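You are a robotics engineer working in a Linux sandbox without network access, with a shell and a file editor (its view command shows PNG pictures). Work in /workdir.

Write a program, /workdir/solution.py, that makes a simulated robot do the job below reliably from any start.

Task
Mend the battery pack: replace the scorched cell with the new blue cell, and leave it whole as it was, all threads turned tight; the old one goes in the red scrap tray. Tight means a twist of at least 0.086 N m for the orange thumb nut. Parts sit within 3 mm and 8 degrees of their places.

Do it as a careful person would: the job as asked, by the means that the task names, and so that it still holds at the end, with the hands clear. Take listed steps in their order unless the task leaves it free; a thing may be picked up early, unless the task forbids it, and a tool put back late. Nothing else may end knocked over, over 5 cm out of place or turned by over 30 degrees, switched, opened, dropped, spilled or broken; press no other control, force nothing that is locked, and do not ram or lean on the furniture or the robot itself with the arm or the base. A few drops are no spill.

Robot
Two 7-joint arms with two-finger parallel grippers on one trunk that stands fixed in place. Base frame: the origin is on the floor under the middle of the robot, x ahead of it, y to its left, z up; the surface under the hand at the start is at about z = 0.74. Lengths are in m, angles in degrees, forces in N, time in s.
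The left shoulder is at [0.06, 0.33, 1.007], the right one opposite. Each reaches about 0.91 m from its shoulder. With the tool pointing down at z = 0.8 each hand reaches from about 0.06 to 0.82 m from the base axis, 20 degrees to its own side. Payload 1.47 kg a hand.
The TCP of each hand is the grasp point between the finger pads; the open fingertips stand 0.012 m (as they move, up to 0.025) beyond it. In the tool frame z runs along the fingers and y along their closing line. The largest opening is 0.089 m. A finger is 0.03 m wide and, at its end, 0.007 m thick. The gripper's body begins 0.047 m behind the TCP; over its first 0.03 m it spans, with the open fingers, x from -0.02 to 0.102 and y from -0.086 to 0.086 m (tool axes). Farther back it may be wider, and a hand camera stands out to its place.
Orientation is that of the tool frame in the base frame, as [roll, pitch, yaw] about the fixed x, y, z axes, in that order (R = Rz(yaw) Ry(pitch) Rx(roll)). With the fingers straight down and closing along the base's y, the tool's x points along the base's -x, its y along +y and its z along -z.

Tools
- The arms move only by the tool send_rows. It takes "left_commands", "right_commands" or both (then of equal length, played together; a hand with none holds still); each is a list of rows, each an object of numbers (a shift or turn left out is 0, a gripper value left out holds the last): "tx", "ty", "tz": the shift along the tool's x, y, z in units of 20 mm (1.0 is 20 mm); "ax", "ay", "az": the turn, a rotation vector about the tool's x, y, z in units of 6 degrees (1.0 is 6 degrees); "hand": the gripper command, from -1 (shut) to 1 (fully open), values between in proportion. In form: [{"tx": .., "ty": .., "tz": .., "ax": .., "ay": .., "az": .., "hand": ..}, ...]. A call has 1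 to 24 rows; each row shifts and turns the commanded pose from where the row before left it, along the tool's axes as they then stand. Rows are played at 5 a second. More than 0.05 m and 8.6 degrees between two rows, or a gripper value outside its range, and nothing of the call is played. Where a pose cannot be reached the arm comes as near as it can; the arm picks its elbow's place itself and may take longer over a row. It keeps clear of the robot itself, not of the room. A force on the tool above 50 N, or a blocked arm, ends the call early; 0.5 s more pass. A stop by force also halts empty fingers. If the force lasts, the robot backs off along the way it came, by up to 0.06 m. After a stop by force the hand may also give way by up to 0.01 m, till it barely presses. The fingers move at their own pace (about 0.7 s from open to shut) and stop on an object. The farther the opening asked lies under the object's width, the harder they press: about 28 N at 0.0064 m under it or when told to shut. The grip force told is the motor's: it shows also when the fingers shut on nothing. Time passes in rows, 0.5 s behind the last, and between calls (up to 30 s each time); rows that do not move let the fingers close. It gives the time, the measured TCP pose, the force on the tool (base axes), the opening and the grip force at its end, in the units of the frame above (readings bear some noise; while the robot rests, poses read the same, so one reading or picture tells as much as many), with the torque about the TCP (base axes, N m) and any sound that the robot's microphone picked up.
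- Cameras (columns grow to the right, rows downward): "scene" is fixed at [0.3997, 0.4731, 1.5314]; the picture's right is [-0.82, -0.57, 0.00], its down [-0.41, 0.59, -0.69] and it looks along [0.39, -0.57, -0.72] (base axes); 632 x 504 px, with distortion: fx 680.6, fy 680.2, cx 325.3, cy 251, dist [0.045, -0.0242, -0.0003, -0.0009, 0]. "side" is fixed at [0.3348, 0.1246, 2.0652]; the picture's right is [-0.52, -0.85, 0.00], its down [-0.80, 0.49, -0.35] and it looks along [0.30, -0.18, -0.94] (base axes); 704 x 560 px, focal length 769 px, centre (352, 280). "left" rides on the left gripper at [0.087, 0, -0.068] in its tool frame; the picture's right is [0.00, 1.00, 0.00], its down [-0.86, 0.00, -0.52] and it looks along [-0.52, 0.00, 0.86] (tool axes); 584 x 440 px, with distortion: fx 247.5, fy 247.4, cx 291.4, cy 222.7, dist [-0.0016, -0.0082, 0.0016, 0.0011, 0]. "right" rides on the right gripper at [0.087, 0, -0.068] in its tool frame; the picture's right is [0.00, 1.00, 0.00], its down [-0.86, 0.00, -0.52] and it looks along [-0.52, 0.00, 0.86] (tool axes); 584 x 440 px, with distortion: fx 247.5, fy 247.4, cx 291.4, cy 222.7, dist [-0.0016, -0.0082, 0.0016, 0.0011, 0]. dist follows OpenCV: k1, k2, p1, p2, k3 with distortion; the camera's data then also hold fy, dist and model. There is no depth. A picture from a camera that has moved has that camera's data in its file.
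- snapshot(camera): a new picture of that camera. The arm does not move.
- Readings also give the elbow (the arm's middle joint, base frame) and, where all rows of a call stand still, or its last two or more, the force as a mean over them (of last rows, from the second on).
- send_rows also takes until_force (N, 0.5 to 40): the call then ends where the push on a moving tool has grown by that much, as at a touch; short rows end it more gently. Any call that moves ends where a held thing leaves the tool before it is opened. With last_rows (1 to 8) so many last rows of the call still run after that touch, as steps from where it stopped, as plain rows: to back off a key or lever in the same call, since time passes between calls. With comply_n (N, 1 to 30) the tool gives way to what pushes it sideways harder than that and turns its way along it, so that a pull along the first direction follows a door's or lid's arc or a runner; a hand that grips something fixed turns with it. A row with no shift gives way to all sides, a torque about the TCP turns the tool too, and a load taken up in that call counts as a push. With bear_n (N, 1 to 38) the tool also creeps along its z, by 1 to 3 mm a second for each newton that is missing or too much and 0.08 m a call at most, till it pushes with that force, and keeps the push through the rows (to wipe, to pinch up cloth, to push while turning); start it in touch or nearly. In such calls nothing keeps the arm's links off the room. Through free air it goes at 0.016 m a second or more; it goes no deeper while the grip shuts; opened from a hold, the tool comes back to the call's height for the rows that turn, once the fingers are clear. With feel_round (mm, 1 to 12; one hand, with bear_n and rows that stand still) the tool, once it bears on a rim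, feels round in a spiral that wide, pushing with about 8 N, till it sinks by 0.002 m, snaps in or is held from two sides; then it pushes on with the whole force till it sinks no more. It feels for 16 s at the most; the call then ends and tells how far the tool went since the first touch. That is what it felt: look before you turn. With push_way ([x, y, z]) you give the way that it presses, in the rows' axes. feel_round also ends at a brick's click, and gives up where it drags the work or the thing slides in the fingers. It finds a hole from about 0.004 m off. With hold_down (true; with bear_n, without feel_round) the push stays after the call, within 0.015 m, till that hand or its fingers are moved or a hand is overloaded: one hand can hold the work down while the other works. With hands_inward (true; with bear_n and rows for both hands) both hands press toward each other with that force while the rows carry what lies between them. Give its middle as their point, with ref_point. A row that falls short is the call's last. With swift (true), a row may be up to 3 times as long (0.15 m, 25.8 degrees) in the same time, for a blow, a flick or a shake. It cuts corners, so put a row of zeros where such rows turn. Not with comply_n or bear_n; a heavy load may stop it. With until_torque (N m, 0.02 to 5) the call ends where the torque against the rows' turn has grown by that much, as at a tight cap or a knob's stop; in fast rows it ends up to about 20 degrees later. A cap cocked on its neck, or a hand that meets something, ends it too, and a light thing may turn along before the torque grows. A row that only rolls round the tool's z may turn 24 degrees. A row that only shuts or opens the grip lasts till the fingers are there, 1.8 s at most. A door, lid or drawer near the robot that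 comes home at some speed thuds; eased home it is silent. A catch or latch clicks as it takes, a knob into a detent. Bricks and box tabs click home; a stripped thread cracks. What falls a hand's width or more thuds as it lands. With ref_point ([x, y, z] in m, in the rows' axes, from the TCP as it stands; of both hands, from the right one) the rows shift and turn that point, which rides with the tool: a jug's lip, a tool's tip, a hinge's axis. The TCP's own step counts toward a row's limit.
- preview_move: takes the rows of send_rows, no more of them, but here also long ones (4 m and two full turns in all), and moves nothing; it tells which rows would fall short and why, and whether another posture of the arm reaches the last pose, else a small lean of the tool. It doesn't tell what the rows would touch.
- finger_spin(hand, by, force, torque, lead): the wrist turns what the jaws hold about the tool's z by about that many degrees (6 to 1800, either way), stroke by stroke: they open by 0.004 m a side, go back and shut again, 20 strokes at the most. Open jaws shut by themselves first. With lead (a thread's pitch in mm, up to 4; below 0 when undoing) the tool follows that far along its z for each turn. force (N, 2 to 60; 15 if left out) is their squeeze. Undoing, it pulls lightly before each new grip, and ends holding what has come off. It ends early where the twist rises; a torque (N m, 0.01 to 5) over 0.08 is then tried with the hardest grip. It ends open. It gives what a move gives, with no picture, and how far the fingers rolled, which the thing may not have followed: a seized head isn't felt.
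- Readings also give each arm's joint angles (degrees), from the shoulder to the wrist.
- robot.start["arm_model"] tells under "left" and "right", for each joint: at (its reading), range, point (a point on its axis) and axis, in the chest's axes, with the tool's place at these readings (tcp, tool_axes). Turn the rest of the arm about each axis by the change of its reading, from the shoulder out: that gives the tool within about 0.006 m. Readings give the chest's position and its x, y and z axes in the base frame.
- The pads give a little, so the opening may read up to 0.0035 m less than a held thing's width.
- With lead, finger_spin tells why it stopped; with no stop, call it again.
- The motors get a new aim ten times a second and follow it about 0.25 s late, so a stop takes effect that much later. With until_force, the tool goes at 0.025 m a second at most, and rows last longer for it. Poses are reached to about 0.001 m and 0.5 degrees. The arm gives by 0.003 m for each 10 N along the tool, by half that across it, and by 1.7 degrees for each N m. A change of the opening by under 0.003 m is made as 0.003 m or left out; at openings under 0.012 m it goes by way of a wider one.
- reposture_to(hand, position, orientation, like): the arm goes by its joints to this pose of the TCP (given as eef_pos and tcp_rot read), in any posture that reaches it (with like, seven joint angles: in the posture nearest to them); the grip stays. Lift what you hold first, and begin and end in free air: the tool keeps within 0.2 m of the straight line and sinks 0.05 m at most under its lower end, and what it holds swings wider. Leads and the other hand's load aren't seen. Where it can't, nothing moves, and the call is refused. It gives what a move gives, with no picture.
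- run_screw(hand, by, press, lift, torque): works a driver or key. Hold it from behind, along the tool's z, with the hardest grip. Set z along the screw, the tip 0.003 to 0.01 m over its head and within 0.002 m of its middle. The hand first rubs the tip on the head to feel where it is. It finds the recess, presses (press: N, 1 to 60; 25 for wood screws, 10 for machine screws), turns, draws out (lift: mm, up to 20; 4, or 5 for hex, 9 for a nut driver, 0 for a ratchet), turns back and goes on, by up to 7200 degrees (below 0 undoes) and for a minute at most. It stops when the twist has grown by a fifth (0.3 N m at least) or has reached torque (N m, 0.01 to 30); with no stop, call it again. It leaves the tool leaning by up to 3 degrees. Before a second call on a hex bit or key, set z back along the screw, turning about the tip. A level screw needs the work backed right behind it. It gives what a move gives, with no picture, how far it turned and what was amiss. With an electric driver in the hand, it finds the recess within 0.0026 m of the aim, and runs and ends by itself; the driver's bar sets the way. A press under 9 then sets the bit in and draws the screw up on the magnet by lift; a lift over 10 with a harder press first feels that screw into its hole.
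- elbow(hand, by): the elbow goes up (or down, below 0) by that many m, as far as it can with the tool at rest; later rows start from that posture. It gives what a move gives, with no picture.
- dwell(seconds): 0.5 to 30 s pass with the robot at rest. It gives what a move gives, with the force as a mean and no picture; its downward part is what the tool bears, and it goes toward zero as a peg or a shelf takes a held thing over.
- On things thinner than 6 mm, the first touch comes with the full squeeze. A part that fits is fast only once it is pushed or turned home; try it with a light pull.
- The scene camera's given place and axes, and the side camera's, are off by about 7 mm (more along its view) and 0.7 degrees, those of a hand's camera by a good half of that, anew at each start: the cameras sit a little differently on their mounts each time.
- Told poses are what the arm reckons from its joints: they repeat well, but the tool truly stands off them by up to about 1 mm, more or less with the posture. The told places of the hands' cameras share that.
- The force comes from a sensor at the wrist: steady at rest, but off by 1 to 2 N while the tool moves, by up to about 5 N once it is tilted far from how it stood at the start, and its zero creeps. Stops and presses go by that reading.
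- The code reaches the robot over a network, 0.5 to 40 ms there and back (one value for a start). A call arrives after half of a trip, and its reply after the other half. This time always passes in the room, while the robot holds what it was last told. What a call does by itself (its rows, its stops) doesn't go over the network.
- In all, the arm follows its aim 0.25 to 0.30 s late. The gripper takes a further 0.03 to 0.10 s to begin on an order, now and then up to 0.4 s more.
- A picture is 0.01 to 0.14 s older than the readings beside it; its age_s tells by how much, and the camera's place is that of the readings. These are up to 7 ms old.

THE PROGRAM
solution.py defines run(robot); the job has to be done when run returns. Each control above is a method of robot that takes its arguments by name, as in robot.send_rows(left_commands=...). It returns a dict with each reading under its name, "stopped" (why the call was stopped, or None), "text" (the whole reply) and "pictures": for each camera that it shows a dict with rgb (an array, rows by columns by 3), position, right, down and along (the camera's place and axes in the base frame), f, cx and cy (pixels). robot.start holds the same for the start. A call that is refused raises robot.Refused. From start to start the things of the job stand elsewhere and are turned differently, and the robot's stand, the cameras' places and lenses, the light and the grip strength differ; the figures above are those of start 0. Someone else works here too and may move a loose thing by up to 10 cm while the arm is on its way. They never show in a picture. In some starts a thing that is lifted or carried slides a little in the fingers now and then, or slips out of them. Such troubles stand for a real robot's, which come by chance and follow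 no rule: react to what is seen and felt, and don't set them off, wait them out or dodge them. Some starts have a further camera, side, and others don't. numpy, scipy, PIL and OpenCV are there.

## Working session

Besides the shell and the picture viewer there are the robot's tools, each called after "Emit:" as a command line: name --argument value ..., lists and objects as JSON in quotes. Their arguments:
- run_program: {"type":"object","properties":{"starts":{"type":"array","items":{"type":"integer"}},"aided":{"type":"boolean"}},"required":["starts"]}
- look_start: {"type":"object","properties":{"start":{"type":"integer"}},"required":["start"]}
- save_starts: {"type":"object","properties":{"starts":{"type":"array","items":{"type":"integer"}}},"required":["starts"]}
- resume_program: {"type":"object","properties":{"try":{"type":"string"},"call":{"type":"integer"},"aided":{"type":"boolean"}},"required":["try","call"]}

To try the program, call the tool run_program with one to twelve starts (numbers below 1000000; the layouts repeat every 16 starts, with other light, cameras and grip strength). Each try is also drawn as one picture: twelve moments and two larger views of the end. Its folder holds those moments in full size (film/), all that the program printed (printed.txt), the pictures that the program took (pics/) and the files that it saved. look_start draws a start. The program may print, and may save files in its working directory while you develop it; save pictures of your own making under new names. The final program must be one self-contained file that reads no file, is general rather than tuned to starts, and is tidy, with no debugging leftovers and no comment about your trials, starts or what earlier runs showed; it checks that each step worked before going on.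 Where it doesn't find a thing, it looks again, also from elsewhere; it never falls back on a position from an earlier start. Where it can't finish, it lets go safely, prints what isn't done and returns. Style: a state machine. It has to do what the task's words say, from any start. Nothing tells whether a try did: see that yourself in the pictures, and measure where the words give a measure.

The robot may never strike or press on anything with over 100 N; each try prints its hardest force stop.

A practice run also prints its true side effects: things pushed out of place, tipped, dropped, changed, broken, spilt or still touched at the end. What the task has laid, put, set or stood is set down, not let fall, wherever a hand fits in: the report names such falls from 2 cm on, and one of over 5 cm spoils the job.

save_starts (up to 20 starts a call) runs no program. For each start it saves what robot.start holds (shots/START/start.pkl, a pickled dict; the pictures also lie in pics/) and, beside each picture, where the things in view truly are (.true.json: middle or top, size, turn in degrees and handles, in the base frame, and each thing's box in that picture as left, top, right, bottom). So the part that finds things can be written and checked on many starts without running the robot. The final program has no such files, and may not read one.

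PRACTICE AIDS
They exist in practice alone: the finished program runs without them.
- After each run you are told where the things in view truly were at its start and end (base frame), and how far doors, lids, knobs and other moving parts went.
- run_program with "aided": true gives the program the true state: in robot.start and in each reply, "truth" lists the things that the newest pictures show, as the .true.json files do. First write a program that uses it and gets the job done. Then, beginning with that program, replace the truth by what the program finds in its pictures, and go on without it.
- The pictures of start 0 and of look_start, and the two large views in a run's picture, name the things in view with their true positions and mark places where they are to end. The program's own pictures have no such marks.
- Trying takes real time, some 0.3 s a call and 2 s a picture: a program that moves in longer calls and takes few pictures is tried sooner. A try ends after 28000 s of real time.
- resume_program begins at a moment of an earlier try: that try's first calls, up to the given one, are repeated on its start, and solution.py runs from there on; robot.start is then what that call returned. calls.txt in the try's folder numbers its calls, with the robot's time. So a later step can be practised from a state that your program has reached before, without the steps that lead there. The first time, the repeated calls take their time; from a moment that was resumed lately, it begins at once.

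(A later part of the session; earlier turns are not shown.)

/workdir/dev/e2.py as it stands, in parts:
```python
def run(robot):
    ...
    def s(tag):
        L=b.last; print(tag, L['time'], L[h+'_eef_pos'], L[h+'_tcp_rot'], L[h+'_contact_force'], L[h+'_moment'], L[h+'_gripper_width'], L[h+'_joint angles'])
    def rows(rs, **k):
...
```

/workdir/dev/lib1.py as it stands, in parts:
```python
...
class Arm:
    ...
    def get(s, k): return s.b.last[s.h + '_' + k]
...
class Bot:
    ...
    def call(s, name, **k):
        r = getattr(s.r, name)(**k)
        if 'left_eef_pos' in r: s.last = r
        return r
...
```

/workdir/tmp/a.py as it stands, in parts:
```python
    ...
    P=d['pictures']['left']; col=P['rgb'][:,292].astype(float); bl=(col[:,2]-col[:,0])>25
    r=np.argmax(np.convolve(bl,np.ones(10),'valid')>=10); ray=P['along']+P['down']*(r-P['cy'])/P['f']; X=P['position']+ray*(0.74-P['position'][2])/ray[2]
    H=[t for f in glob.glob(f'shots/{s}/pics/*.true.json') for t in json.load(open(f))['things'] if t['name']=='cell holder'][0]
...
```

View /workdir/tmp/m.png

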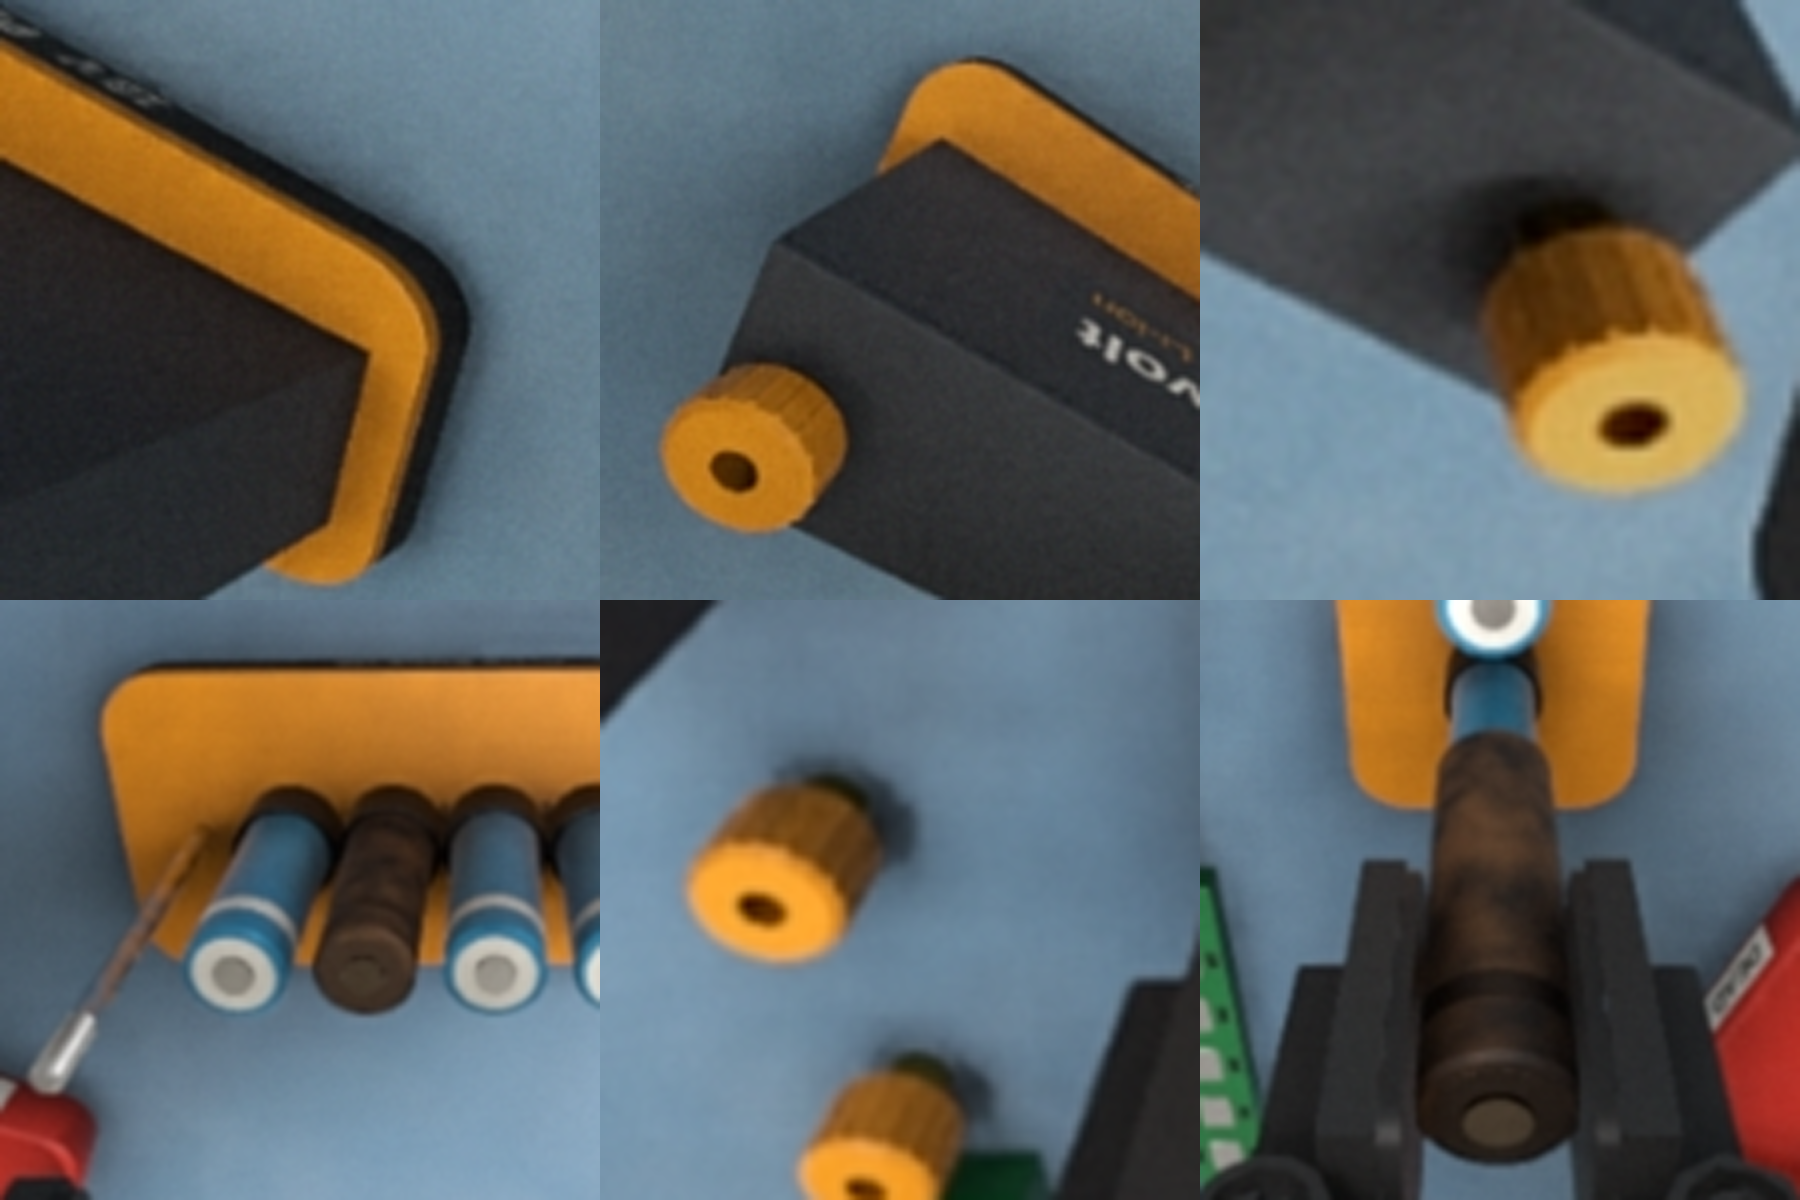

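```bash
cd /workdir; cat > dev/col.py <<'E'
import pickle,glob,cv2,numpy as np,sys
MAT=np.array([120.,155.,185.])
def balance(rgb):
    im=cv2.GaussianBlur(rgb.astype(np.float32),(0,0),0.8)
    s=im[::4,::4].reshape(-1,3)
    blue=(s[:,2]>1.12*s[:,0])&(s[:,1]>1.05*s[:,0])&(s[:,2]>70)
    mat=np.median(s[blue],0)
    return im*(MAT/mat).astype(np.float32),mat
def classes(im):
    r,g,b=[im[...,i]+2 for i in range(3)]
    top=np.maximum(np.maximum(r,g),b); cool=np.log(b/r); 
    c={}
    c['orange']=(r-b>50)&(r-b>0.33*r)&(g>0.47*r)&(g<1.02*r)
    c['red']=(r>55)&(g<0.44*r)&(b<0.5*r)
    c['green']=(g>1.3*r)&(g>1.15*b)&(g>30)
    c['blue']=(cool>0.68)&(g>1.4*r)&(b>0.95*g)&(b>45)
    c['dark']=(top<125)&(cool<0.26)&(cool>-0.15)&~c['green']
    c['brown']=(cool<=-0.15)&(top<150)&~c['orange']&~c['red']&(r>g)
    c['mat']=(cool>=0.26)&(cool<=0.68)&(b>g)&(top>55)
    c['white']=(top>=125)&(np.abs(cool)<0.26)
    return c
COL=dict(orange=(0,160,255),red=(0,0,255),green=(0,200,0),blue=(255,0,0),dark=(60,60,60),brown=(30,70,130),mat=(255,220,190),white=(255,255,255))
if __name__=='__main__':
    I=[]
    for f in sys.argv[1:]:
        d=pickle.load(open(glob.glob('runs/'+f+'*')[0],'rb')); rgb=list(d['pictures'].values())[0]['rgb']
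        im,mat=balance(rgb); c=classes(im); o=np.zeros(rgb.shape,np.uint8); o[:]=(255,0,255)
        for k in COL: o[c[k]]=COL[k]
        print(f,mat); I.append(np.hstack([rgb[:,:,::-1],o]))
    cv2.imwrite('tmp/m.png',cv2.resize(np.vstack([np.hstack(I[i:i+2]) for i in range(0,len(I),2)]),None,fx=0.8,fy=0.8,interpolation=cv2.INTER_AREA))
E
python dev/col.py 014_start4/snap01 014_start5/snap10 014_start8/snap02 014_start10/snap11 014_start12/snap07 014_start0/snap14 007_start7/snap03 007_start7/snap07
```

```text
014_start4/snap01 [115.9012  143.84816 166.01816]
014_start5/snap10 [118.29102 142.7543  158.39005]
014_start8/snap02 [155.35965 179.00034 196.06294]
014_start10/snap11 [106.936295 129.91072  143.3879  ]
014_start12/snap07 [129.69254 148.87257 156.65051]
014_start0/snap14 [118.23726 138.26599 155.5526 ]
007_start7/snap03 [108.02361 133.756   153.58835]
007_start7/snap07 [124.09623 154.22685 176.73097]
```

View /workdir/tmp/m.png

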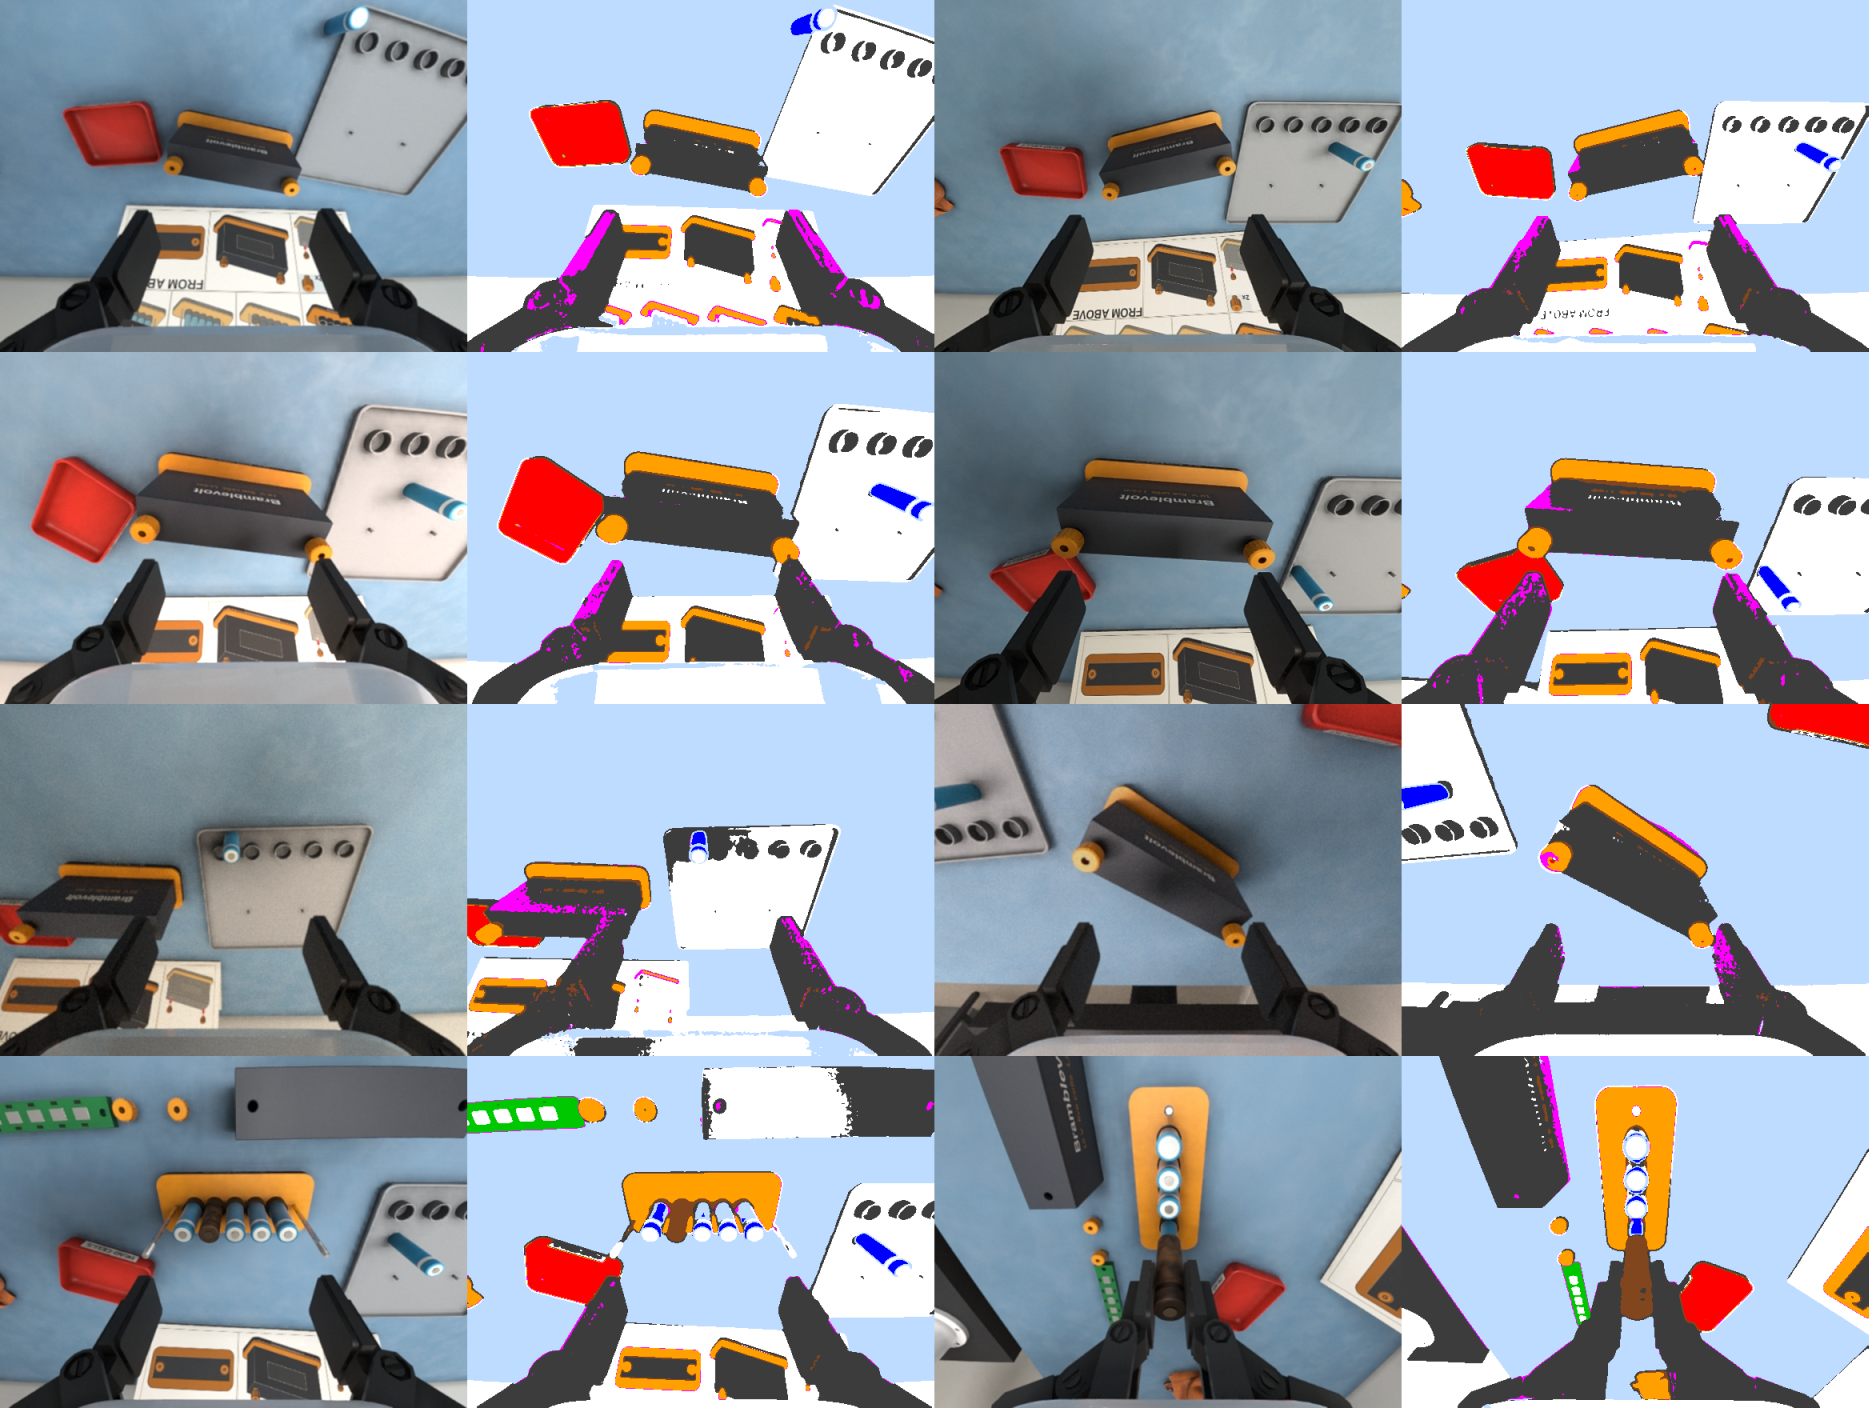

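```bash
cd /workdir; cat > dev/v0.py <<'E'
import cv2, numpy as np, pickle, glob
from functools import cached_property
from scipy.spatial.transform import Rotation
np.set_printoptions(precision=3, suppress=True, linewidth=170)
MAT=np.array([120.,155.,185.])
def frame(p=(0,0,0), R=None):
    T=np.eye(4); T[:3,3]=p
    if R is not None: T[:3,:3]=R
    return T
def rotv(v): return Rotation.from_rotvec(v).as_matrix()
def upright(x,y,z,yaw): return frame((x,y,z),rotv([0,0,np.radians(yaw)]))
def apply(T,P): return P@T[:3,:3].T+T[:3,3]
def nudged(T,d): return frame(T[:3,3]+d[:3], rotv(d[3:6])@T[:3,:3])
def slab(lx,ly,z0,z1,r=0.0,x=0.0,y=0.0):
    a=np.radians(np.arange(0,360,7.5)+3.75) if r else np.radians([45,135,225,315])
    c,s=np.cos(a),np.sin(a)
    ring=np.c_[x+np.sign(c)*(lx/2-r)+r*c, y+np.sign(s)*(ly/2-r)+r*s]
    return np.vstack([np.c_[ring,np.full(len(a),z)] for z in sorted({z0,z1})])
def rod(d,z0,z1,x=0.0): return slab(d,d,z0,z1,d/2,x)
def tip(w): return np.sqrt(0.055**2-(w/2-0.009)**2)-0.03004
class View:
    def __init__(s,pic,tool,w,mount=np.eye(4)):
        s.K=np.array([[pic['f'],0,pic['cx']],[0,pic.get('fy',pic['f']),pic['cy']],[0,0,1]])
        rgb=cv2.undistort(pic['rgb'],s.K,np.array(pic['dist'],float))
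        s.raw=rgb
        im=cv2.GaussianBlur(rgb.astype(np.float32),(0,0),0.7)
        q=im[::4,::4].reshape(-1,3); blue=(q[:,2]>1.12*q[:,0])&(q[:,1]>1.05*q[:,0])&(q[:,2]>70)
        s.im=im*(MAT/np.median(q[blue],0)).astype(np.float32)
        U,_,V=np.linalg.svd(np.array([pic['right'],pic['down'],pic['along']]).T)
        s.told=frame(pic['position'],U@V); s.tool=tool; s.w=w; s.mount=mount
        r,g,b=[s.im[...,i]+2 for i in range(3)]
        s.sig={'orange':r-b,'dark':b-r+0.3*b,'green':g-(r+b)/2}
        s.sig['dark']=-s.sig['dark']
        s.cls={'orange':((r-b>50)&(g>0.47*r)&(g<1.05*r)).astype(np.float32),'dark':(b<1.33*r).astype(np.float32)}
    @property
    def cam(s): return s.told@s.mount
    def project(s,P,cam=None):
        C=s.cam if cam is None else cam
        Q=(P-C[:3,3])@C[:3,:3]
        return Q[:,:2]/np.maximum(Q[:,2:],0.005)*[s.K[0,0],s.K[1,1]]+s.K[:2,2]
    def fill(s,P,img,v=1):
        cv2.fillConvexPoly(img,np.round(cv2.convexHull(s.project(P).astype(np.float32))*8).astype(np.int32),v,shift=3)
    def fingers(s):
        w=s.w; t=tip(w); out=[]
        for k in (1,-1):
            out.append(np.vstack([slab(0.031,0.008,t,t,y=k*(w/2+0.0035)),slab(0.031,0.016,t-0.048,t-0.048,y=k*(w/2+0.0075))]))
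            out.append(np.vstack([slab(0.040,0.026,t-0.040,t-0.062,y=k*(w/2+0.013)),slab(0.05,0.07,-0.06,-0.06,y=k*0.04)]))
        return [apply(s.tool,P) for P in out]
    def hand(s):
        m=np.zeros(s.im.shape[:2],np.uint8)
        for P in s.fingers(): s.fill(P,m)
        m[385:]=1; m[:2]=1; m[:,:2]=1; m[:,-2:]=1
        return m
def sample(img,xy): return cv2.remap(img,xy[...,0].astype(np.float32),xy[...,1].astype(np.float32),cv2.INTER_LINEAR)
def outline(v,P,T,step=2.0):
    uv=v.project(apply(T,P)); idx=cv2.convexHull(uv.astype(np.float32),returnPoints=False)[:,0]
    a=uv[idx]; e=np.roll(a,-1,0)-a; L=np.linalg.norm(e,axis=1)+1e-9; S=np.r_[0,np.cumsum(L)]
    t=np.arange(0,S[-1],step); k=np.searchsorted(S,t,'right')-1; f=((t-S[k])/L[k])[:,None]
    X=P[idx[k]]*(1-f)+P[np.roll(idx,-1)[k]]*f
    n=np.c_[e[k,1],-e[k,0]]/L[k,None]
    return X,n
def edges(v,parts,T,reach):
    hid=v.hand(); hid=cv2.dilate(hid,np.ones((9,9),np.uint8)); out=[]
    for j,(P,col) in reversed(list(enumerate(parts))):
        if col:
            X,n=outline(v,P,T); uv=v.project(apply(T,X))
            s=np.arange(-reach-2.5,reach+2.6,0.5); xy=uv[:,None]+s[None,:,None]*n[:,None]
            sig=sample(v.sig[col],xy); ins=sample(v.cls[col],xy)
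            g=(sig[:,4:-6]-sig[:,6:-4])
            ok=(ins[:,1:-9]>0.5)&(ins[:,9:-1]<0.5)
            c=s[5:-5]; sc=g*ok*np.exp(-0.5*(c/reach)**2); sc[:,[0,-1]]=0
            k=np.argmax(sc,1).clip(1,len(c)-2); i=np.arange(len(k))
            a,b,d=g[i,k-1],g[i,k],g[i,k+1]
            off=c[k]+0.25*(a-d)/np.minimum(a-2*b+d,-1e-6)
            seen=sample(1-np.minimum(hid,1).astype(np.float32),uv[:,None])[:,0]>0.9
            good=seen&(sc[i,k]>6)&(b>=a)&(b>=d)
            out.append((j,X[good],n[good],uv[good]+off[good,None]*n[good],b[good],seen.sum()))
        m=np.zeros_like(hid); v.fill(apply(T,P),m); hid|=cv2.dilate(m,np.ones((7,7),np.uint8))
    return out
def load(f):
    D=pickle.load(open(f,'rb')); h,p=list(D['pictures'].items())[0]; S=D['state']
    tool=frame(S[h+'_eef_pos'],Rotation.from_euler('xyz',S[h+'_tcp_rot'],degrees=True).as_matrix())
    v=View(p,tool,S[h+'_gripper_width']); v.truth=D['truth']; v.h=h; v.tag=D['tag']; v.S=S
    return v
E
cat > dev/ba.py <<'E'
import sys; sys.path.insert(0,'dev')
from v0 import *
from scipy.optimize import least_squares
def pack(s=np.zeros(10)):
    nut=lambda x: rod(0.018+s[4],0.103+s[5],0.116+s[6],x)
    return [(slab(0.172+s[0],0.072+s[1],0.013+s[2],0.016,0.012+s[3]),'orange'),(slab(0.156+s[7],0.039+s[8],0.016,0.096+s[9]),'dark'),(nut(0.067),'orange'),(nut(-0.067),'orange')]
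NOM=None
def run(start,h,mode,shape=np.zeros(10),draw=False,sv=0.0):
    V=[load(f) for f in sorted(glob.glob(f'runs/014_start{start}/snap*_{h}*.pkl')) if 'cal' in f or 'mid' in f or 'survey' in f]
    if mode=='tool':
        for v in V:
            rel=np.linalg.inv(v.tool)@v.told
            v.told=v.told.copy(); v.told[:3,3]=apply(v.tool,np.array([[0.087,0,-0.068]]))[0]
    t=[t for t in V[1].truth if 'holder' in t['name']][0]; T0=upright(*t['centre'][:2],0.74,t['yaw'])
    T=T0.copy(); M=np.eye(4); parts=pack(shape); off=np.zeros((len(V),3)); told=[v.told.copy() for v in V]
    for reach in (14,10,6,4,3,2,2):
        for v,o,t in zip(V,off,told): v.mount=M; v.told=t.copy(); v.told[:3,3]+=o
        E=[[e for e in edges(v,parts,T,reach) if e[0]!=1] for v in V]
        D=[[np.concatenate([e[i] for e in ee]) for i in (1,2,3)] for ee in E]
        def res(x):
            M2=nudged(M,x[:6]); T2=nudged(T,np.r_[x[6:9],0,0,x[9]]); out=[]
            for i,(v,(X,n,uv)) in enumerate(zip(V,D)):
                c=v.told@M2
                if sv: c[:3,3]+=x[11+3*i:14+3*i]
                out.append(((v.project(apply(T2,X),c)-uv)*n).sum(1)+x[10])
            if sv: out.append(((off.ravel()+x[11:])/sv*0.3))
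            return np.concatenate(out)
        r=least_squares(res,np.zeros(11+(3*len(V) if sv else 0)),loss='soft_l1',f_scale=max(0.3,reach/8),x_scale=np.r_[[1e-3]*3,[5e-3]*3,[1e-3]*3,5e-3,0.3,[1e-3]*(3*len(V) if sv else 0)],max_nfev=15)
        x=r.x; M=nudged(M,x[:6]); T=nudged(T,np.r_[x[6:9],0,0,x[9]])
        if sv: off=off+x[11:].reshape(-1,3)
    print(start,h,mode,'mount',M[:3,3]*1e3,Rotation.from_matrix(M[:3,:3]).as_rotvec(degrees=True),'pack',(T[:3,3]-T0[:3,3])*1e3,'yaw %.2f bias %.2f mad %.3f n %d'%(np.degrees(Rotation.from_matrix(T[:3,:3]@T0[:3,:3].T).as_rotvec()[2]),x[10],np.median(abs(r.fun))*1.48,len(r.fun)))
    if sv: print((off*1e3).T)
    for v,o,t in zip(V,off,told): v.mount=M; v.told=t.copy(); v.told[:3,3]+=o
    if draw:
        I=[]
        for v in V[1:7]:
            im=cv2.resize(v.raw[:,:,::-1],None,fx=2,fy=2,interpolation=cv2.INTER_CUBIC)
            for P in v.fingers(): cv2.polylines(im,[np.round(cv2.convexHull((v.project(P)*2+0.5).astype(np.float32))).astype(np.int32)],True,(0,255,255),1)
            for j,X,n,uv,b,_ in edges(v,parts,T,2):
                pr=v.project(apply(T,X)); d=((uv-pr)*n).sum(1)
                for p,nn,dd in zip(pr,n,d): cv2.line(im,tuple(np.round(p*2+0.5).astype(int)),tuple(np.round((p+nn*dd*10)*2+0.5).astype(int)),(0,255,0) if dd>0 else (0,0,255),1)
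            I.append(im[60:860,200:968])
        cv2.imwrite('tmp/m.png',np.vstack([np.hstack(I[:3]),np.hstack(I[3:6])]))
    return V,T,M
if __name__=='__main__':
    for s in (4,8,10):
        for h in 'lr':
            for m in ('cam','tool'): run(s,h,m)
    run(8,'l','cam',draw=True,sv=0.0007)
E
time python dev/ba.py
```

```text
4 l cam mount [ -0.672  14.639 -18.38 ] [-0.202  0.061  0.339] pack [ 0.047  0.619 19.178] yaw -0.26 bias -0.23 mad 0.287 n 727
4 l tool mount [-0.733  2.58   1.758] [-0.279  0.091  0.255] pack [ 0.525  0.293 -3.263] yaw -0.19 bias -0.22 mad 0.290 n 783
4 r cam mount [  4.237 -37.447  64.799] [-0.183  0.43   0.518] pack [  1.084   0.651 -70.307] yaw -0.28 bias -0.27 mad 0.303 n 731
4 r tool mount [  3.88  -16.786  31.177] [-0.203  0.545  0.527] pack [  0.437   0.372 -31.459] yaw -0.23 bias -0.24 mad 0.292 n 764
8 l cam mount [ -1.909  61.119 -99.337] [-0.323  0.108  1.005] pack [ -0.249  -0.351 107.74 ] yaw -0.65 bias -0.28 mad 0.320 n 530
8 l tool mount [ -1.671  52.851 -85.806] [-0.262  0.058  1.014] pack [ 0.125  0.316 92.548] yaw -0.65 bias -0.15 mad 0.225 n 548
8 r cam mount [-0.357 -5.128  1.109] [-0.184  0.171  0.104] pack [-0.565  0.056 -1.626] yaw 0.06 bias -0.24 mad 0.324 n 775
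8 r tool mount [-0.271 -1.242 -4.586] [-0.2    0.185  0.098] pack [ 0.098 -0.75   4.675] yaw 0.10 bias -0.21 mad 0.294 n 796
10 l cam mount [  2.614  54.193 -89.11 ] [0.514 0.372 0.321] pack [ -0.205  -0.944 101.998] yaw 0.20 bias -0.08 mad 0.286 n 701
10 l tool mount [  2.793  32.856 -52.81 ] [0.503 0.338 0.366] pack [-0.134 -0.486 61.034] yaw 0.13 bias -0.13 mad 0.214 n 677
10 r cam mount [ 0.297 -2.429 12.105] [ 0.08   0.405 -0.64 ] pack [-0.737 -0.401 -6.666] yaw 0.41 bias -0.11 mad 0.271 n 926
10 r tool mount [  0.876 -21.417  43.907] [-0.005  0.246 -0.332] pack [  0.083  -0.723 -43.61 ] yaw 0.12 bias -0.18 mad 0.300 n 865
8 l cam mount [ -1.747  35.184 -56.016] [-0.241  0.132  0.783] pack [-0.257 -0.352 56.855] yaw -0.43 bias -0.16 mad 0.169 n 594
[[-0.083  0.231 -0.181  0.14  -0.413  0.053  0.214]
 [-0.062 -0.005  0.149 -0.037 -0.085  0.09  -0.047]
 [-0.619  0.722  0.338  0.134 -1.628  0.447 -0.219]]
real	0m4.684s
user	0m8.268s
sys	0m0.188s
```

View /workdir/tmp/m.png

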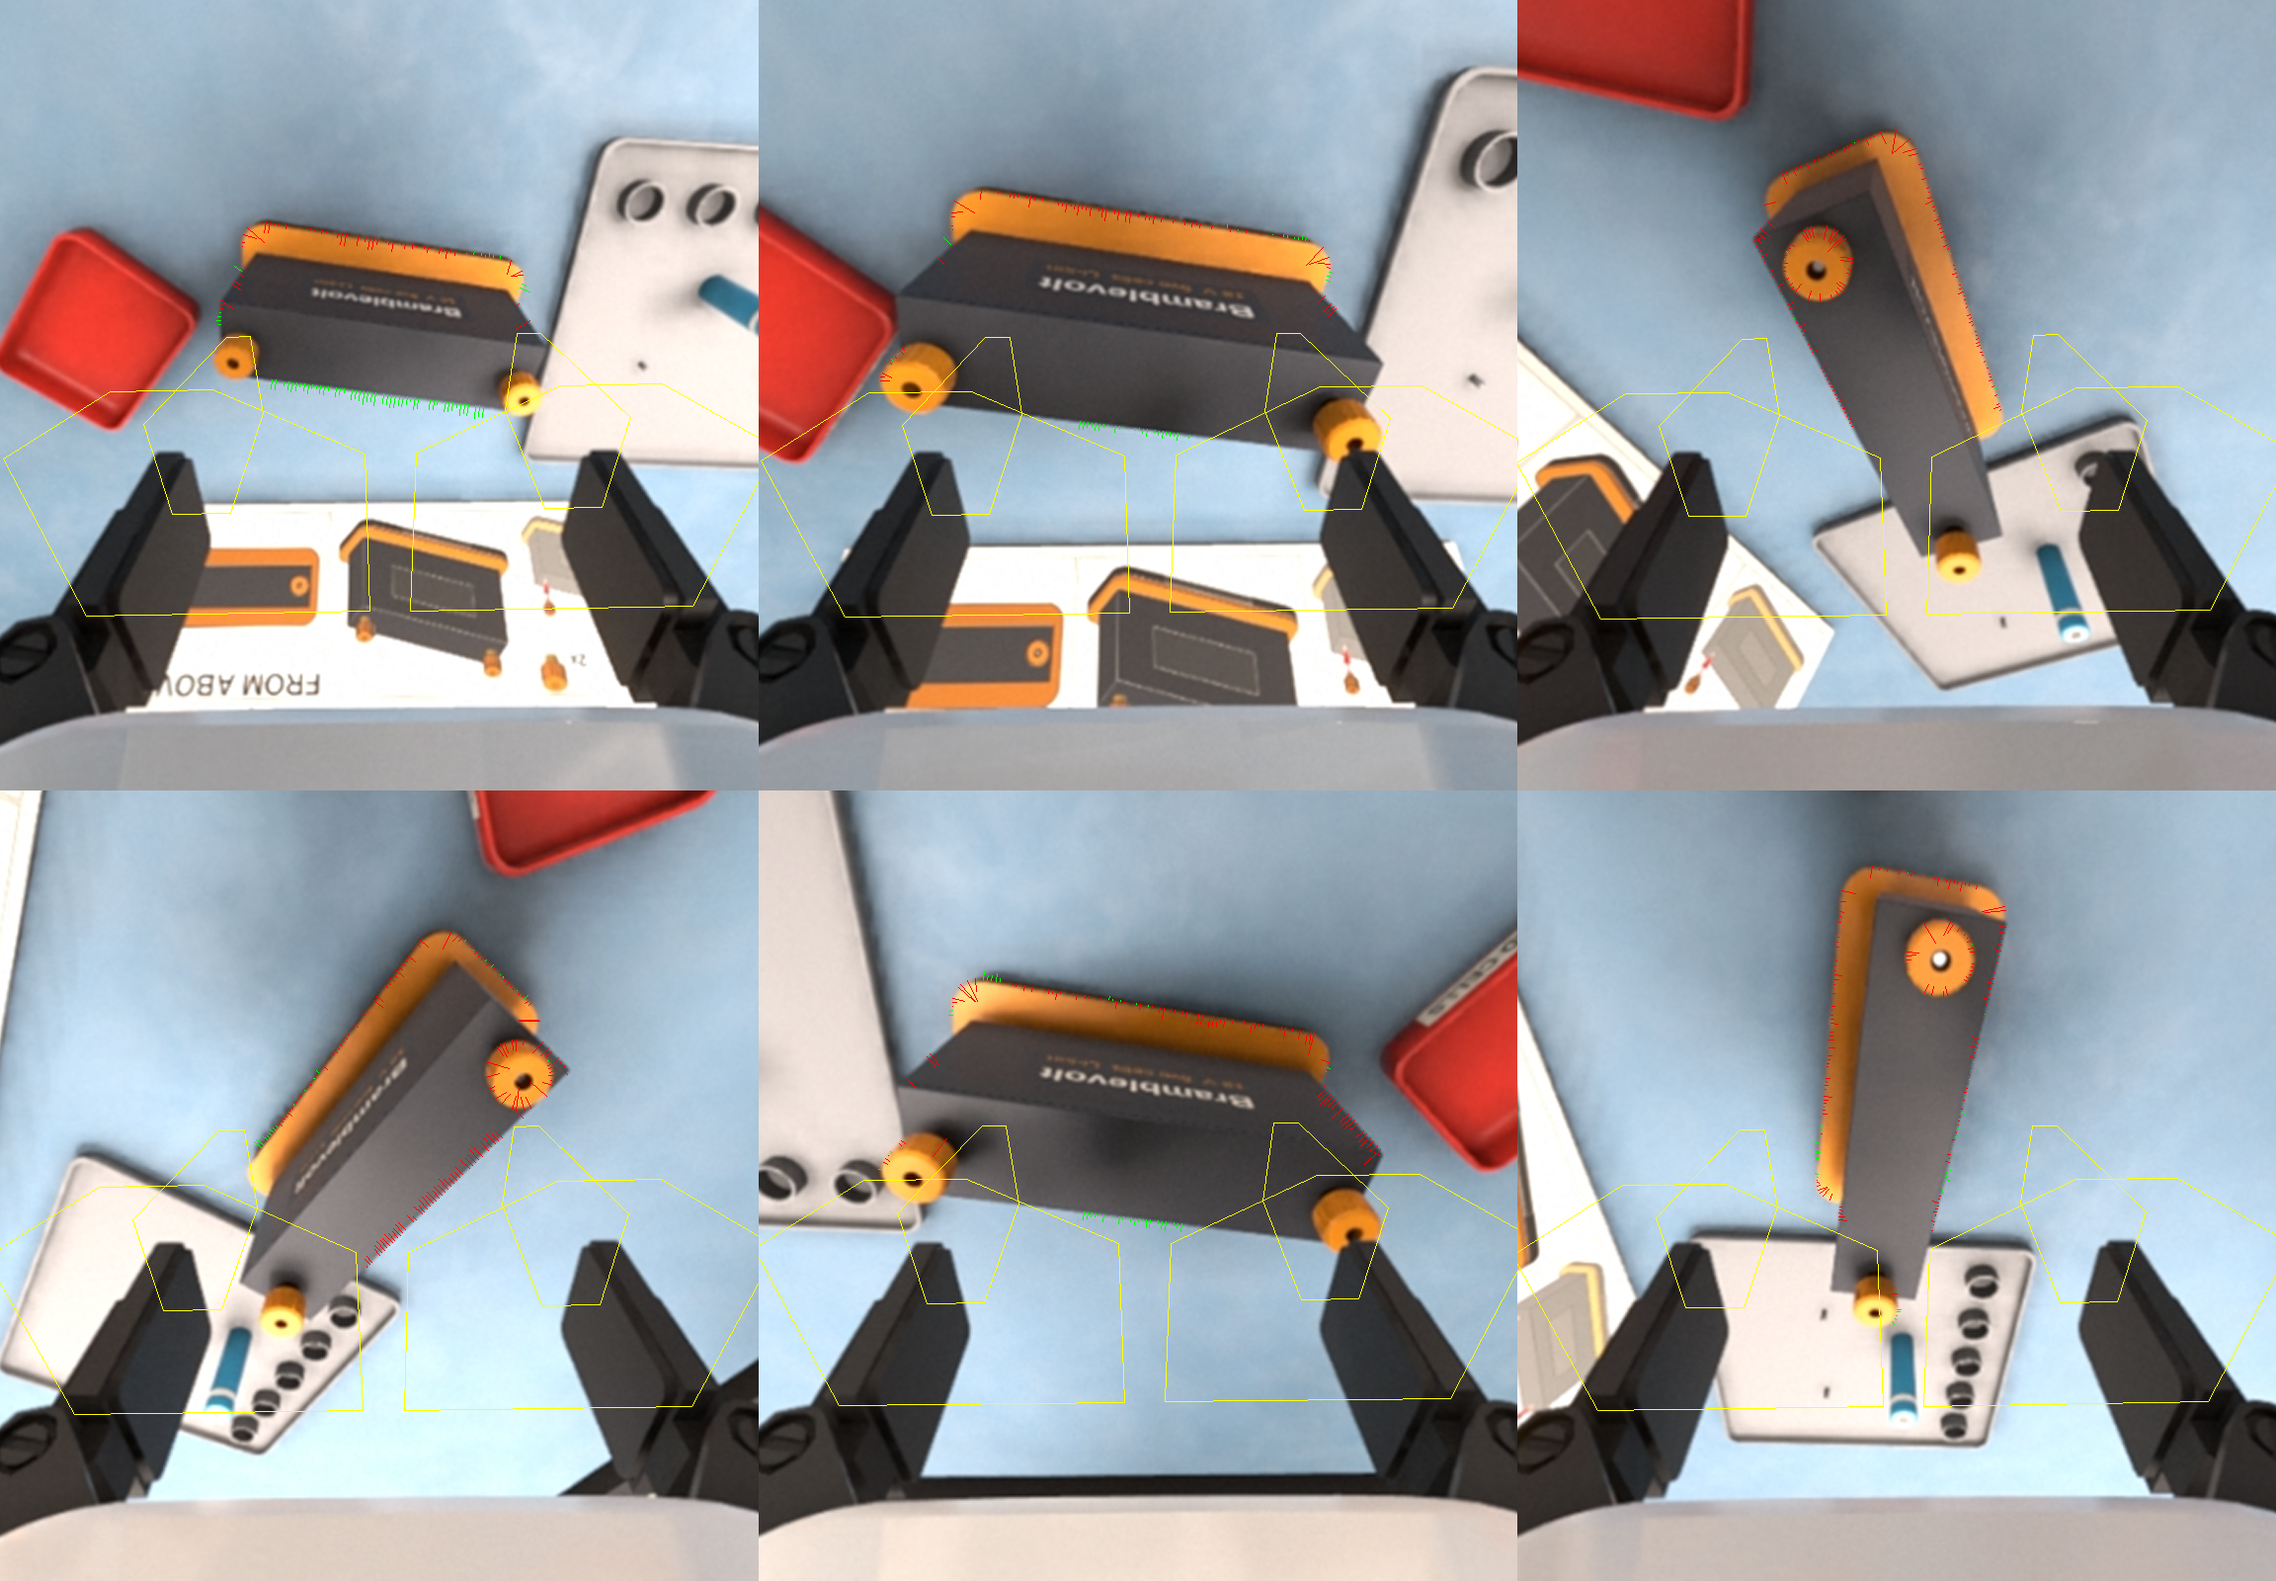

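```bash
cd /workdir; cat > dev/ba2.py <<'E'
import sys; sys.path.insert(0,'dev')
from v0 import *
import v0
def pack(s):
    nut=lambda x: rod(0.018+s[4],0.103+s[5],0.116+s[6],x)
    return [(slab(0.172+s[0],0.072+s[1],0.013+s[2],0.016,0.012+s[3]),'orange'),(slab(0.156+s[7],0.039+s[8],0.016,0.096+s[9]),'dark'),(nut(0.067),'orange'),(nut(-0.067),'orange')]
def outline2(v,P,T,step=2.0):
    uv=v.project(apply(T,P)); idx=cv2.convexHull(uv.astype(np.float32),returnPoints=False)[:,0]
    a=uv[idx]; e=np.roll(a,-1,0)-a; L=np.linalg.norm(e,axis=1)+1e-9; S=np.r_[0,np.cumsum(L)]
    t=np.arange(0,S[-1],step); k=np.searchsorted(S,t,'right')-1; f=((t-S[k])/L[k])[:,None]
    return idx[k],np.roll(idx,-1)[k],f
def gn(res,n,h,c,it=2):
    x=np.zeros(n)
    for _ in range(it):
        r=res(x); J=np.array([(res(x+h[i]*np.eye(n)[i])-r)/h[i] for i in range(n)]).T
        d=np.zeros(n)
        for k in range(5):
            w=1/(1+((r+J@d)/c)**2); d=-np.linalg.solve(J.T@(w[:,None]*J),J.T@(w*r))
        x=x+d
    return x,res(x),J,w
class DS:
    def __init__(s,start,h,mode):
        s.name=f'{start}{h}'
        s.V=[load(f) for f in sorted(glob.glob(f'runs/014_start{start}/snap*_{h}*.pkl')) if 'cal' in f or 'mid' in f or 'survey' in f]
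        if mode=='tool':
            for v in s.V: v.told[:3,3]=apply(v.tool,np.array([[0.087,0,-0.068]]))[0]
        t=[t for t in s.V[1].truth if 'holder' in t['name']][0]; s.T0=upright(*t['centre'][:2],0.74,t['yaw'])
        s.T=s.T0.copy(); s.M=np.eye(4); s.off=np.zeros((len(s.V),6)); s.told=[v.told.copy() for v in s.V]; s.df=0
    def step(s,shape,reach,sv,usef=False):
        parts=pack(shape); D=[]
        for v,o,t in zip(s.V,s.off,s.told):
            v.mount=s.M; v.told=nudged(t,o); d=[]
            for j,X,n,uv,b,_ in edges(v,parts,s.T,reach):
                if j==1 or not len(X): continue
                i0,i1,f=outline2(v,parts[j][0],s.T); P=parts[j][0]; XX=P[i0]*(1-f)+P[i1]*f
                k=np.argmin(((X[:,None]-XX[None])**2).sum(2),1)
                d.append((j,i0[k],i1[k],f[k],n,uv))
            D.append(d)
        nv=len(s.V)
        def res(x,sh=shape):
            pp=parts if sh is shape else pack(sh)
            M2=nudged(s.M,x[:6]); T2=nudged(s.T,np.r_[x[6:8],0,0,0,x[8]]); out=[]
            for i,(v,d) in enumerate(zip(s.V,D)):
                c=nudged(v.told,x[11+6*i:17+6*i])@M2
                for j,i0,i1,f,n,uv in d:
                    X=pp[j][0][i0]*(1-f)+pp[j][0][i1]*f
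                    p=v.project(apply(T2,X),c); p=(p-v.K[:2,2])*(1+x[10])+v.K[:2,2]
                    out.append(((p-uv)*n).sum(1)+x[9])
            return np.concatenate(out)
        n=11+6*nv; h=np.full(n,1e-6); r=res(np.zeros(n)); J=np.array([(res(h[i]*np.eye(n)[i])-r)/h[i] for i in range(n)]).T
        Js=np.array([(res(np.zeros(n),shape+1e-6*np.eye(10)[i])-r)/1e-6 for i in range(7)]).T
        sig=np.r_[[0.01]*3,[0.02]*3,1,1,1,0.2,0.02 if usef else 1e-7,np.tile([sv]*3+[sv*1.5]*3,nv)]; pr=np.r_[np.zeros(11),s.off.ravel()]
        W=np.diag((0.6/sig)**2); d=np.zeros(n); c=max(0.3,reach/6)
        for k in range(6):
            w=1/(1+((r+J@d)/c)**2); A=J.T@(w[:,None]*J)+W; d=-np.linalg.solve(A,J.T@(w*r)+W@pr)
        s.M=nudged(s.M,d[:6]); s.T=nudged(s.T,np.r_[d[6:8],0,0,0,d[8]]); s.off=s.off+d[11:].reshape(-1,6); s.bias=d[9]; s.df=d[10]
        e=r+J@d; s.mad=np.median(abs(e))*1.48; s.n=len(e); s.cov=np.linalg.inv(A)*0.36
        B=J.T@(w[:,None]*Js); H=Js.T@(w[:,None]*Js)-B.T@np.linalg.solve(A,B); g=Js.T@(w*e)
        return H,g
    def show(s):
        print(s.name,'mount',s.M[:3,3]*1e3,Rotation.from_matrix(s.M[:3,:3]).as_rotvec(degrees=True),'pack',(s.T[:2,3]-s.T0[:2,3])*1e3,'yaw %.2f bias %.2f df %.4f mad %.3f n %d'%(np.degrees(Rotation.from_matrix(s.T[:3,:3]@s.T0[:3,:3].T).as_rotvec()[2]),s.bias,s.df,s.mad,s.n),'offrms',np.sqrt((s.off**2).mean(0))*1e3)
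if __name__=='__main__':
  for mode in ('cam','tool'):
    A=[DS(s,h,mode) for s in (0,4,5,8,10,12) for h in 'lr']; shape=np.zeros(10)
    for reach in (14,10,6,4,3,2,2,2):
        R=[a.step(shape,reach,0.0006) for a in A]
        if reach<=4:
            shape=shape.copy(); shape[:7]-=np.linalg.solve(sum(r[0] for r in R)+np.eye(7)*1e5,sum(r[1] for r in R))
    print(mode,shape*1e3)
    for a in A: a.show()
    pickle.dump([(a.name,a.M,a.T,a.off) for a in A],open(f'tmp/ba_{mode}.pkl','wb'))
  for a in A: a.step(shape,2,0.0006,True); print(a.name,round(a.df,4),end=' ')
E
time python dev/ba2.py
```

```text
cam [ 0.004  0.101 -0.023  2.508 -0.15   1.329 -0.573  0.     0.     0.   ]
0l mount [ 0.799 -2.396  5.744] [ 0.376 -0.236 -0.033] pack [-0.812 -0.169] yaw -0.38 bias -0.08 df -0.0000 mad 0.134 n 1107 offrms [0.111 0.213 0.233 0.245 0.407 0.224]
0r mount [-3.095 -2.75  -6.627] [-0.245  0.502 -0.276] pack [0.22 0.79] yaw -0.04 bias -0.00 df -0.0000 mad 0.149 n 995 offrms [0.156 0.101 0.302 0.23  0.258 0.13 ]
4l mount [-0.213  4.664 -2.059] [-0.165 -0.052  0.424] pack [0.025 0.502] yaw -0.39 bias -0.07 df 0.0000 mad 0.134 n 1013 offrms [0.124 0.142 0.202 0.155 0.137 0.133]
4r mount [ 4.089 -0.761  4.322] [-0.087  0.472  0.609] pack [1.199 0.586] yaw -0.37 bias -0.05 df 0.0000 mad 0.127 n 1050 offrms [0.107 0.169 0.282 0.281 0.295 0.298]
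5l mount [-0.864  1.056 -8.501] [ 0.008  0.074 -0.117] pack [ 0.224 -0.577] yaw 0.21 bias -0.06 df 0.0000 mad 0.121 n 994 offrms [0.112 0.174 0.229 0.065 0.151 0.179]
5r mount [ 0.015  0.456 -1.648] [-0.209  0.365  0.015] pack [-0.901 -0.357] yaw 0.51 bias -0.04 df -0.0000 mad 0.140 n 1000 offrms [0.073 0.1   0.253 0.279 0.293 0.184]
8l mount [-1.3    5.72  -7.154] [-0.202 -0.     0.983] pack [-0.281 -0.351] yaw -0.72 bias -0.05 df 0.0000 mad 0.150 n 979 offrms [0.158 0.102 0.142 0.201 0.228 0.202]
8r mount [-0.084 -3.858 -0.963] [-0.081  0.095  0.193] pack [-0.454  0.12 ] yaw -0.02 bias -0.02 df -0.0000 mad 0.170 n 1010 offrms [0.094 0.05  0.314 0.266 0.256 0.176]
10l mount [ 2.503  1.337 -1.028] [0.519 0.376 0.297] pack [-0.019 -0.906] yaw 0.19 bias -0.08 df 0.0000 mad 0.124 n 1095 offrms [0.174 0.117 0.268 0.258 0.277 0.266]
10r mount [0.095 0.518 6.848] [ 0.006  0.502 -0.858] pack [-0.617 -0.467] yaw 0.63 bias -0.08 df -0.0000 mad 0.123 n 1136 offrms [0.182 0.168 0.266 0.172 0.31  0.232]
12l mount [ 2.782  2.008 -5.059] [-0.513 -0.229  0.168] pack [-1.101  0.801] yaw 0.20 bias -0.05 df -0.0000 mad 0.149 n 1046 offrms [0.106 0.085 0.274 0.272 0.384 0.132]
12r mount [-1.609  0.427  0.19 ] [-0.451  0.08   0.373] pack [0.286 1.121] yaw 0.07 bias -0.02 df -0.0000 mad 0.153 n 997 offrms [0.066 0.139 0.217 0.207 0.389 0.173]
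tool [ 0.017  0.121 -0.047  2.5   -0.133  1.325 -0.577  0.     0.     0.   ]
0l mount [ 0.937 -2.521  6.738] [ 0.377 -0.275  0.034] pack [-0.073 -0.368] yaw -0.46 bias -0.08 df 0.0000 mad 0.128 n 1102 offrms [0.072 0.239 0.185 0.235 0.404 0.213]
0r mount [-2.778 -2.026 -6.91 ] [-0.234  0.396 -0.088] pack [-0.208 -0.033] yaw -0.26 bias -0.02 df -0.0000 mad 0.147 n 962 offrms [0.137 0.11  0.231 0.232 0.32  0.117]
4l mount [-0.83   4.508 -1.151] [-0.179  0.13   0.154] pack [0.477 0.187] yaw -0.07 bias -0.08 df 0.0000 mad 0.135 n 995 offrms [0.146 0.106 0.237 0.197 0.169 0.141]
4r mount [ 3.908 -0.167  4.118] [-0.083  0.496  0.573] pack [0.473 0.298] yaw -0.34 bias -0.05 df 0.0000 mad 0.126 n 1046 offrms [0.082 0.16  0.341 0.367 0.278 0.332]
5l mount [-1.007  0.973 -7.523] [-0.002  0.093 -0.145] pack [-0.305 -0.476] yaw 0.26 bias -0.08 df 0.0000 mad 0.124 n 991 offrms [0.041 0.075 0.27  0.067 0.157 0.166]
5r mount [ 0.233  1.112 -1.863] [-0.196  0.316  0.098] pack [-0.377  0.24 ] yaw 0.42 bias -0.03 df -0.0000 mad 0.142 n 982 offrms [0.113 0.11  0.195 0.305 0.298 0.174]
8l mount [-1.683  4.86  -6.094] [-0.213  0.081  0.867] pack [0.196 0.268] yaw -0.57 bias -0.04 df 0.0000 mad 0.138 n 949 offrms [0.083 0.132 0.133 0.21  0.208 0.217]
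8r mount [-0.046 -3.201 -1.144] [-0.076  0.104  0.183] pack [ 0.158 -0.63 ] yaw -0.02 bias -0.04 df -0.0000 mad 0.179 n 1030 offrms [0.09  0.087 0.353 0.265 0.303 0.203]
10l mount [ 2.605  1.249 -0.129] [0.527 0.372 0.32 ] pack [-0.032 -0.408] yaw 0.17 bias -0.08 df 0.0000 mad 0.117 n 1136 offrms [0.11  0.141 0.198 0.285 0.279 0.247]
10r mount [0.231 1.002 6.67 ] [ 0.002  0.45  -0.776] pack [ 0.102 -0.791] yaw 0.53 bias -0.08 df 0.0000 mad 0.125 n 1098 offrms [0.149 0.132 0.256 0.158 0.278 0.232]
12l mount [ 2.92   2.02  -4.127] [-0.486 -0.236  0.13 ] pack [-0.626  0.693] yaw 0.22 bias -0.04 df -0.0000 mad 0.151 n 1038 offrms [0.043 0.072 0.192 0.294 0.267 0.163]
12r mount [-1.517  0.931 -0.014] [-0.465  0.046  0.424] pack [-0.105  0.47 ] yaw 0.00 bias -0.03 df -0.0000 mad 0.145 n 1018 offrms [0.063 0.095 0.198 0.165 0.363 0.163]
0l 0.0 0r -0.0011 4l 0.0019 4r 0.0019 5l 0.0003 5r -0.0025 8l 0.0017 8r -0.0008 10l 0.0001 10r 0.0001 12l -0.0014 12r -0.0038 
real	0m21.201s
user	0m36.985s
sys	0m1.959s
```

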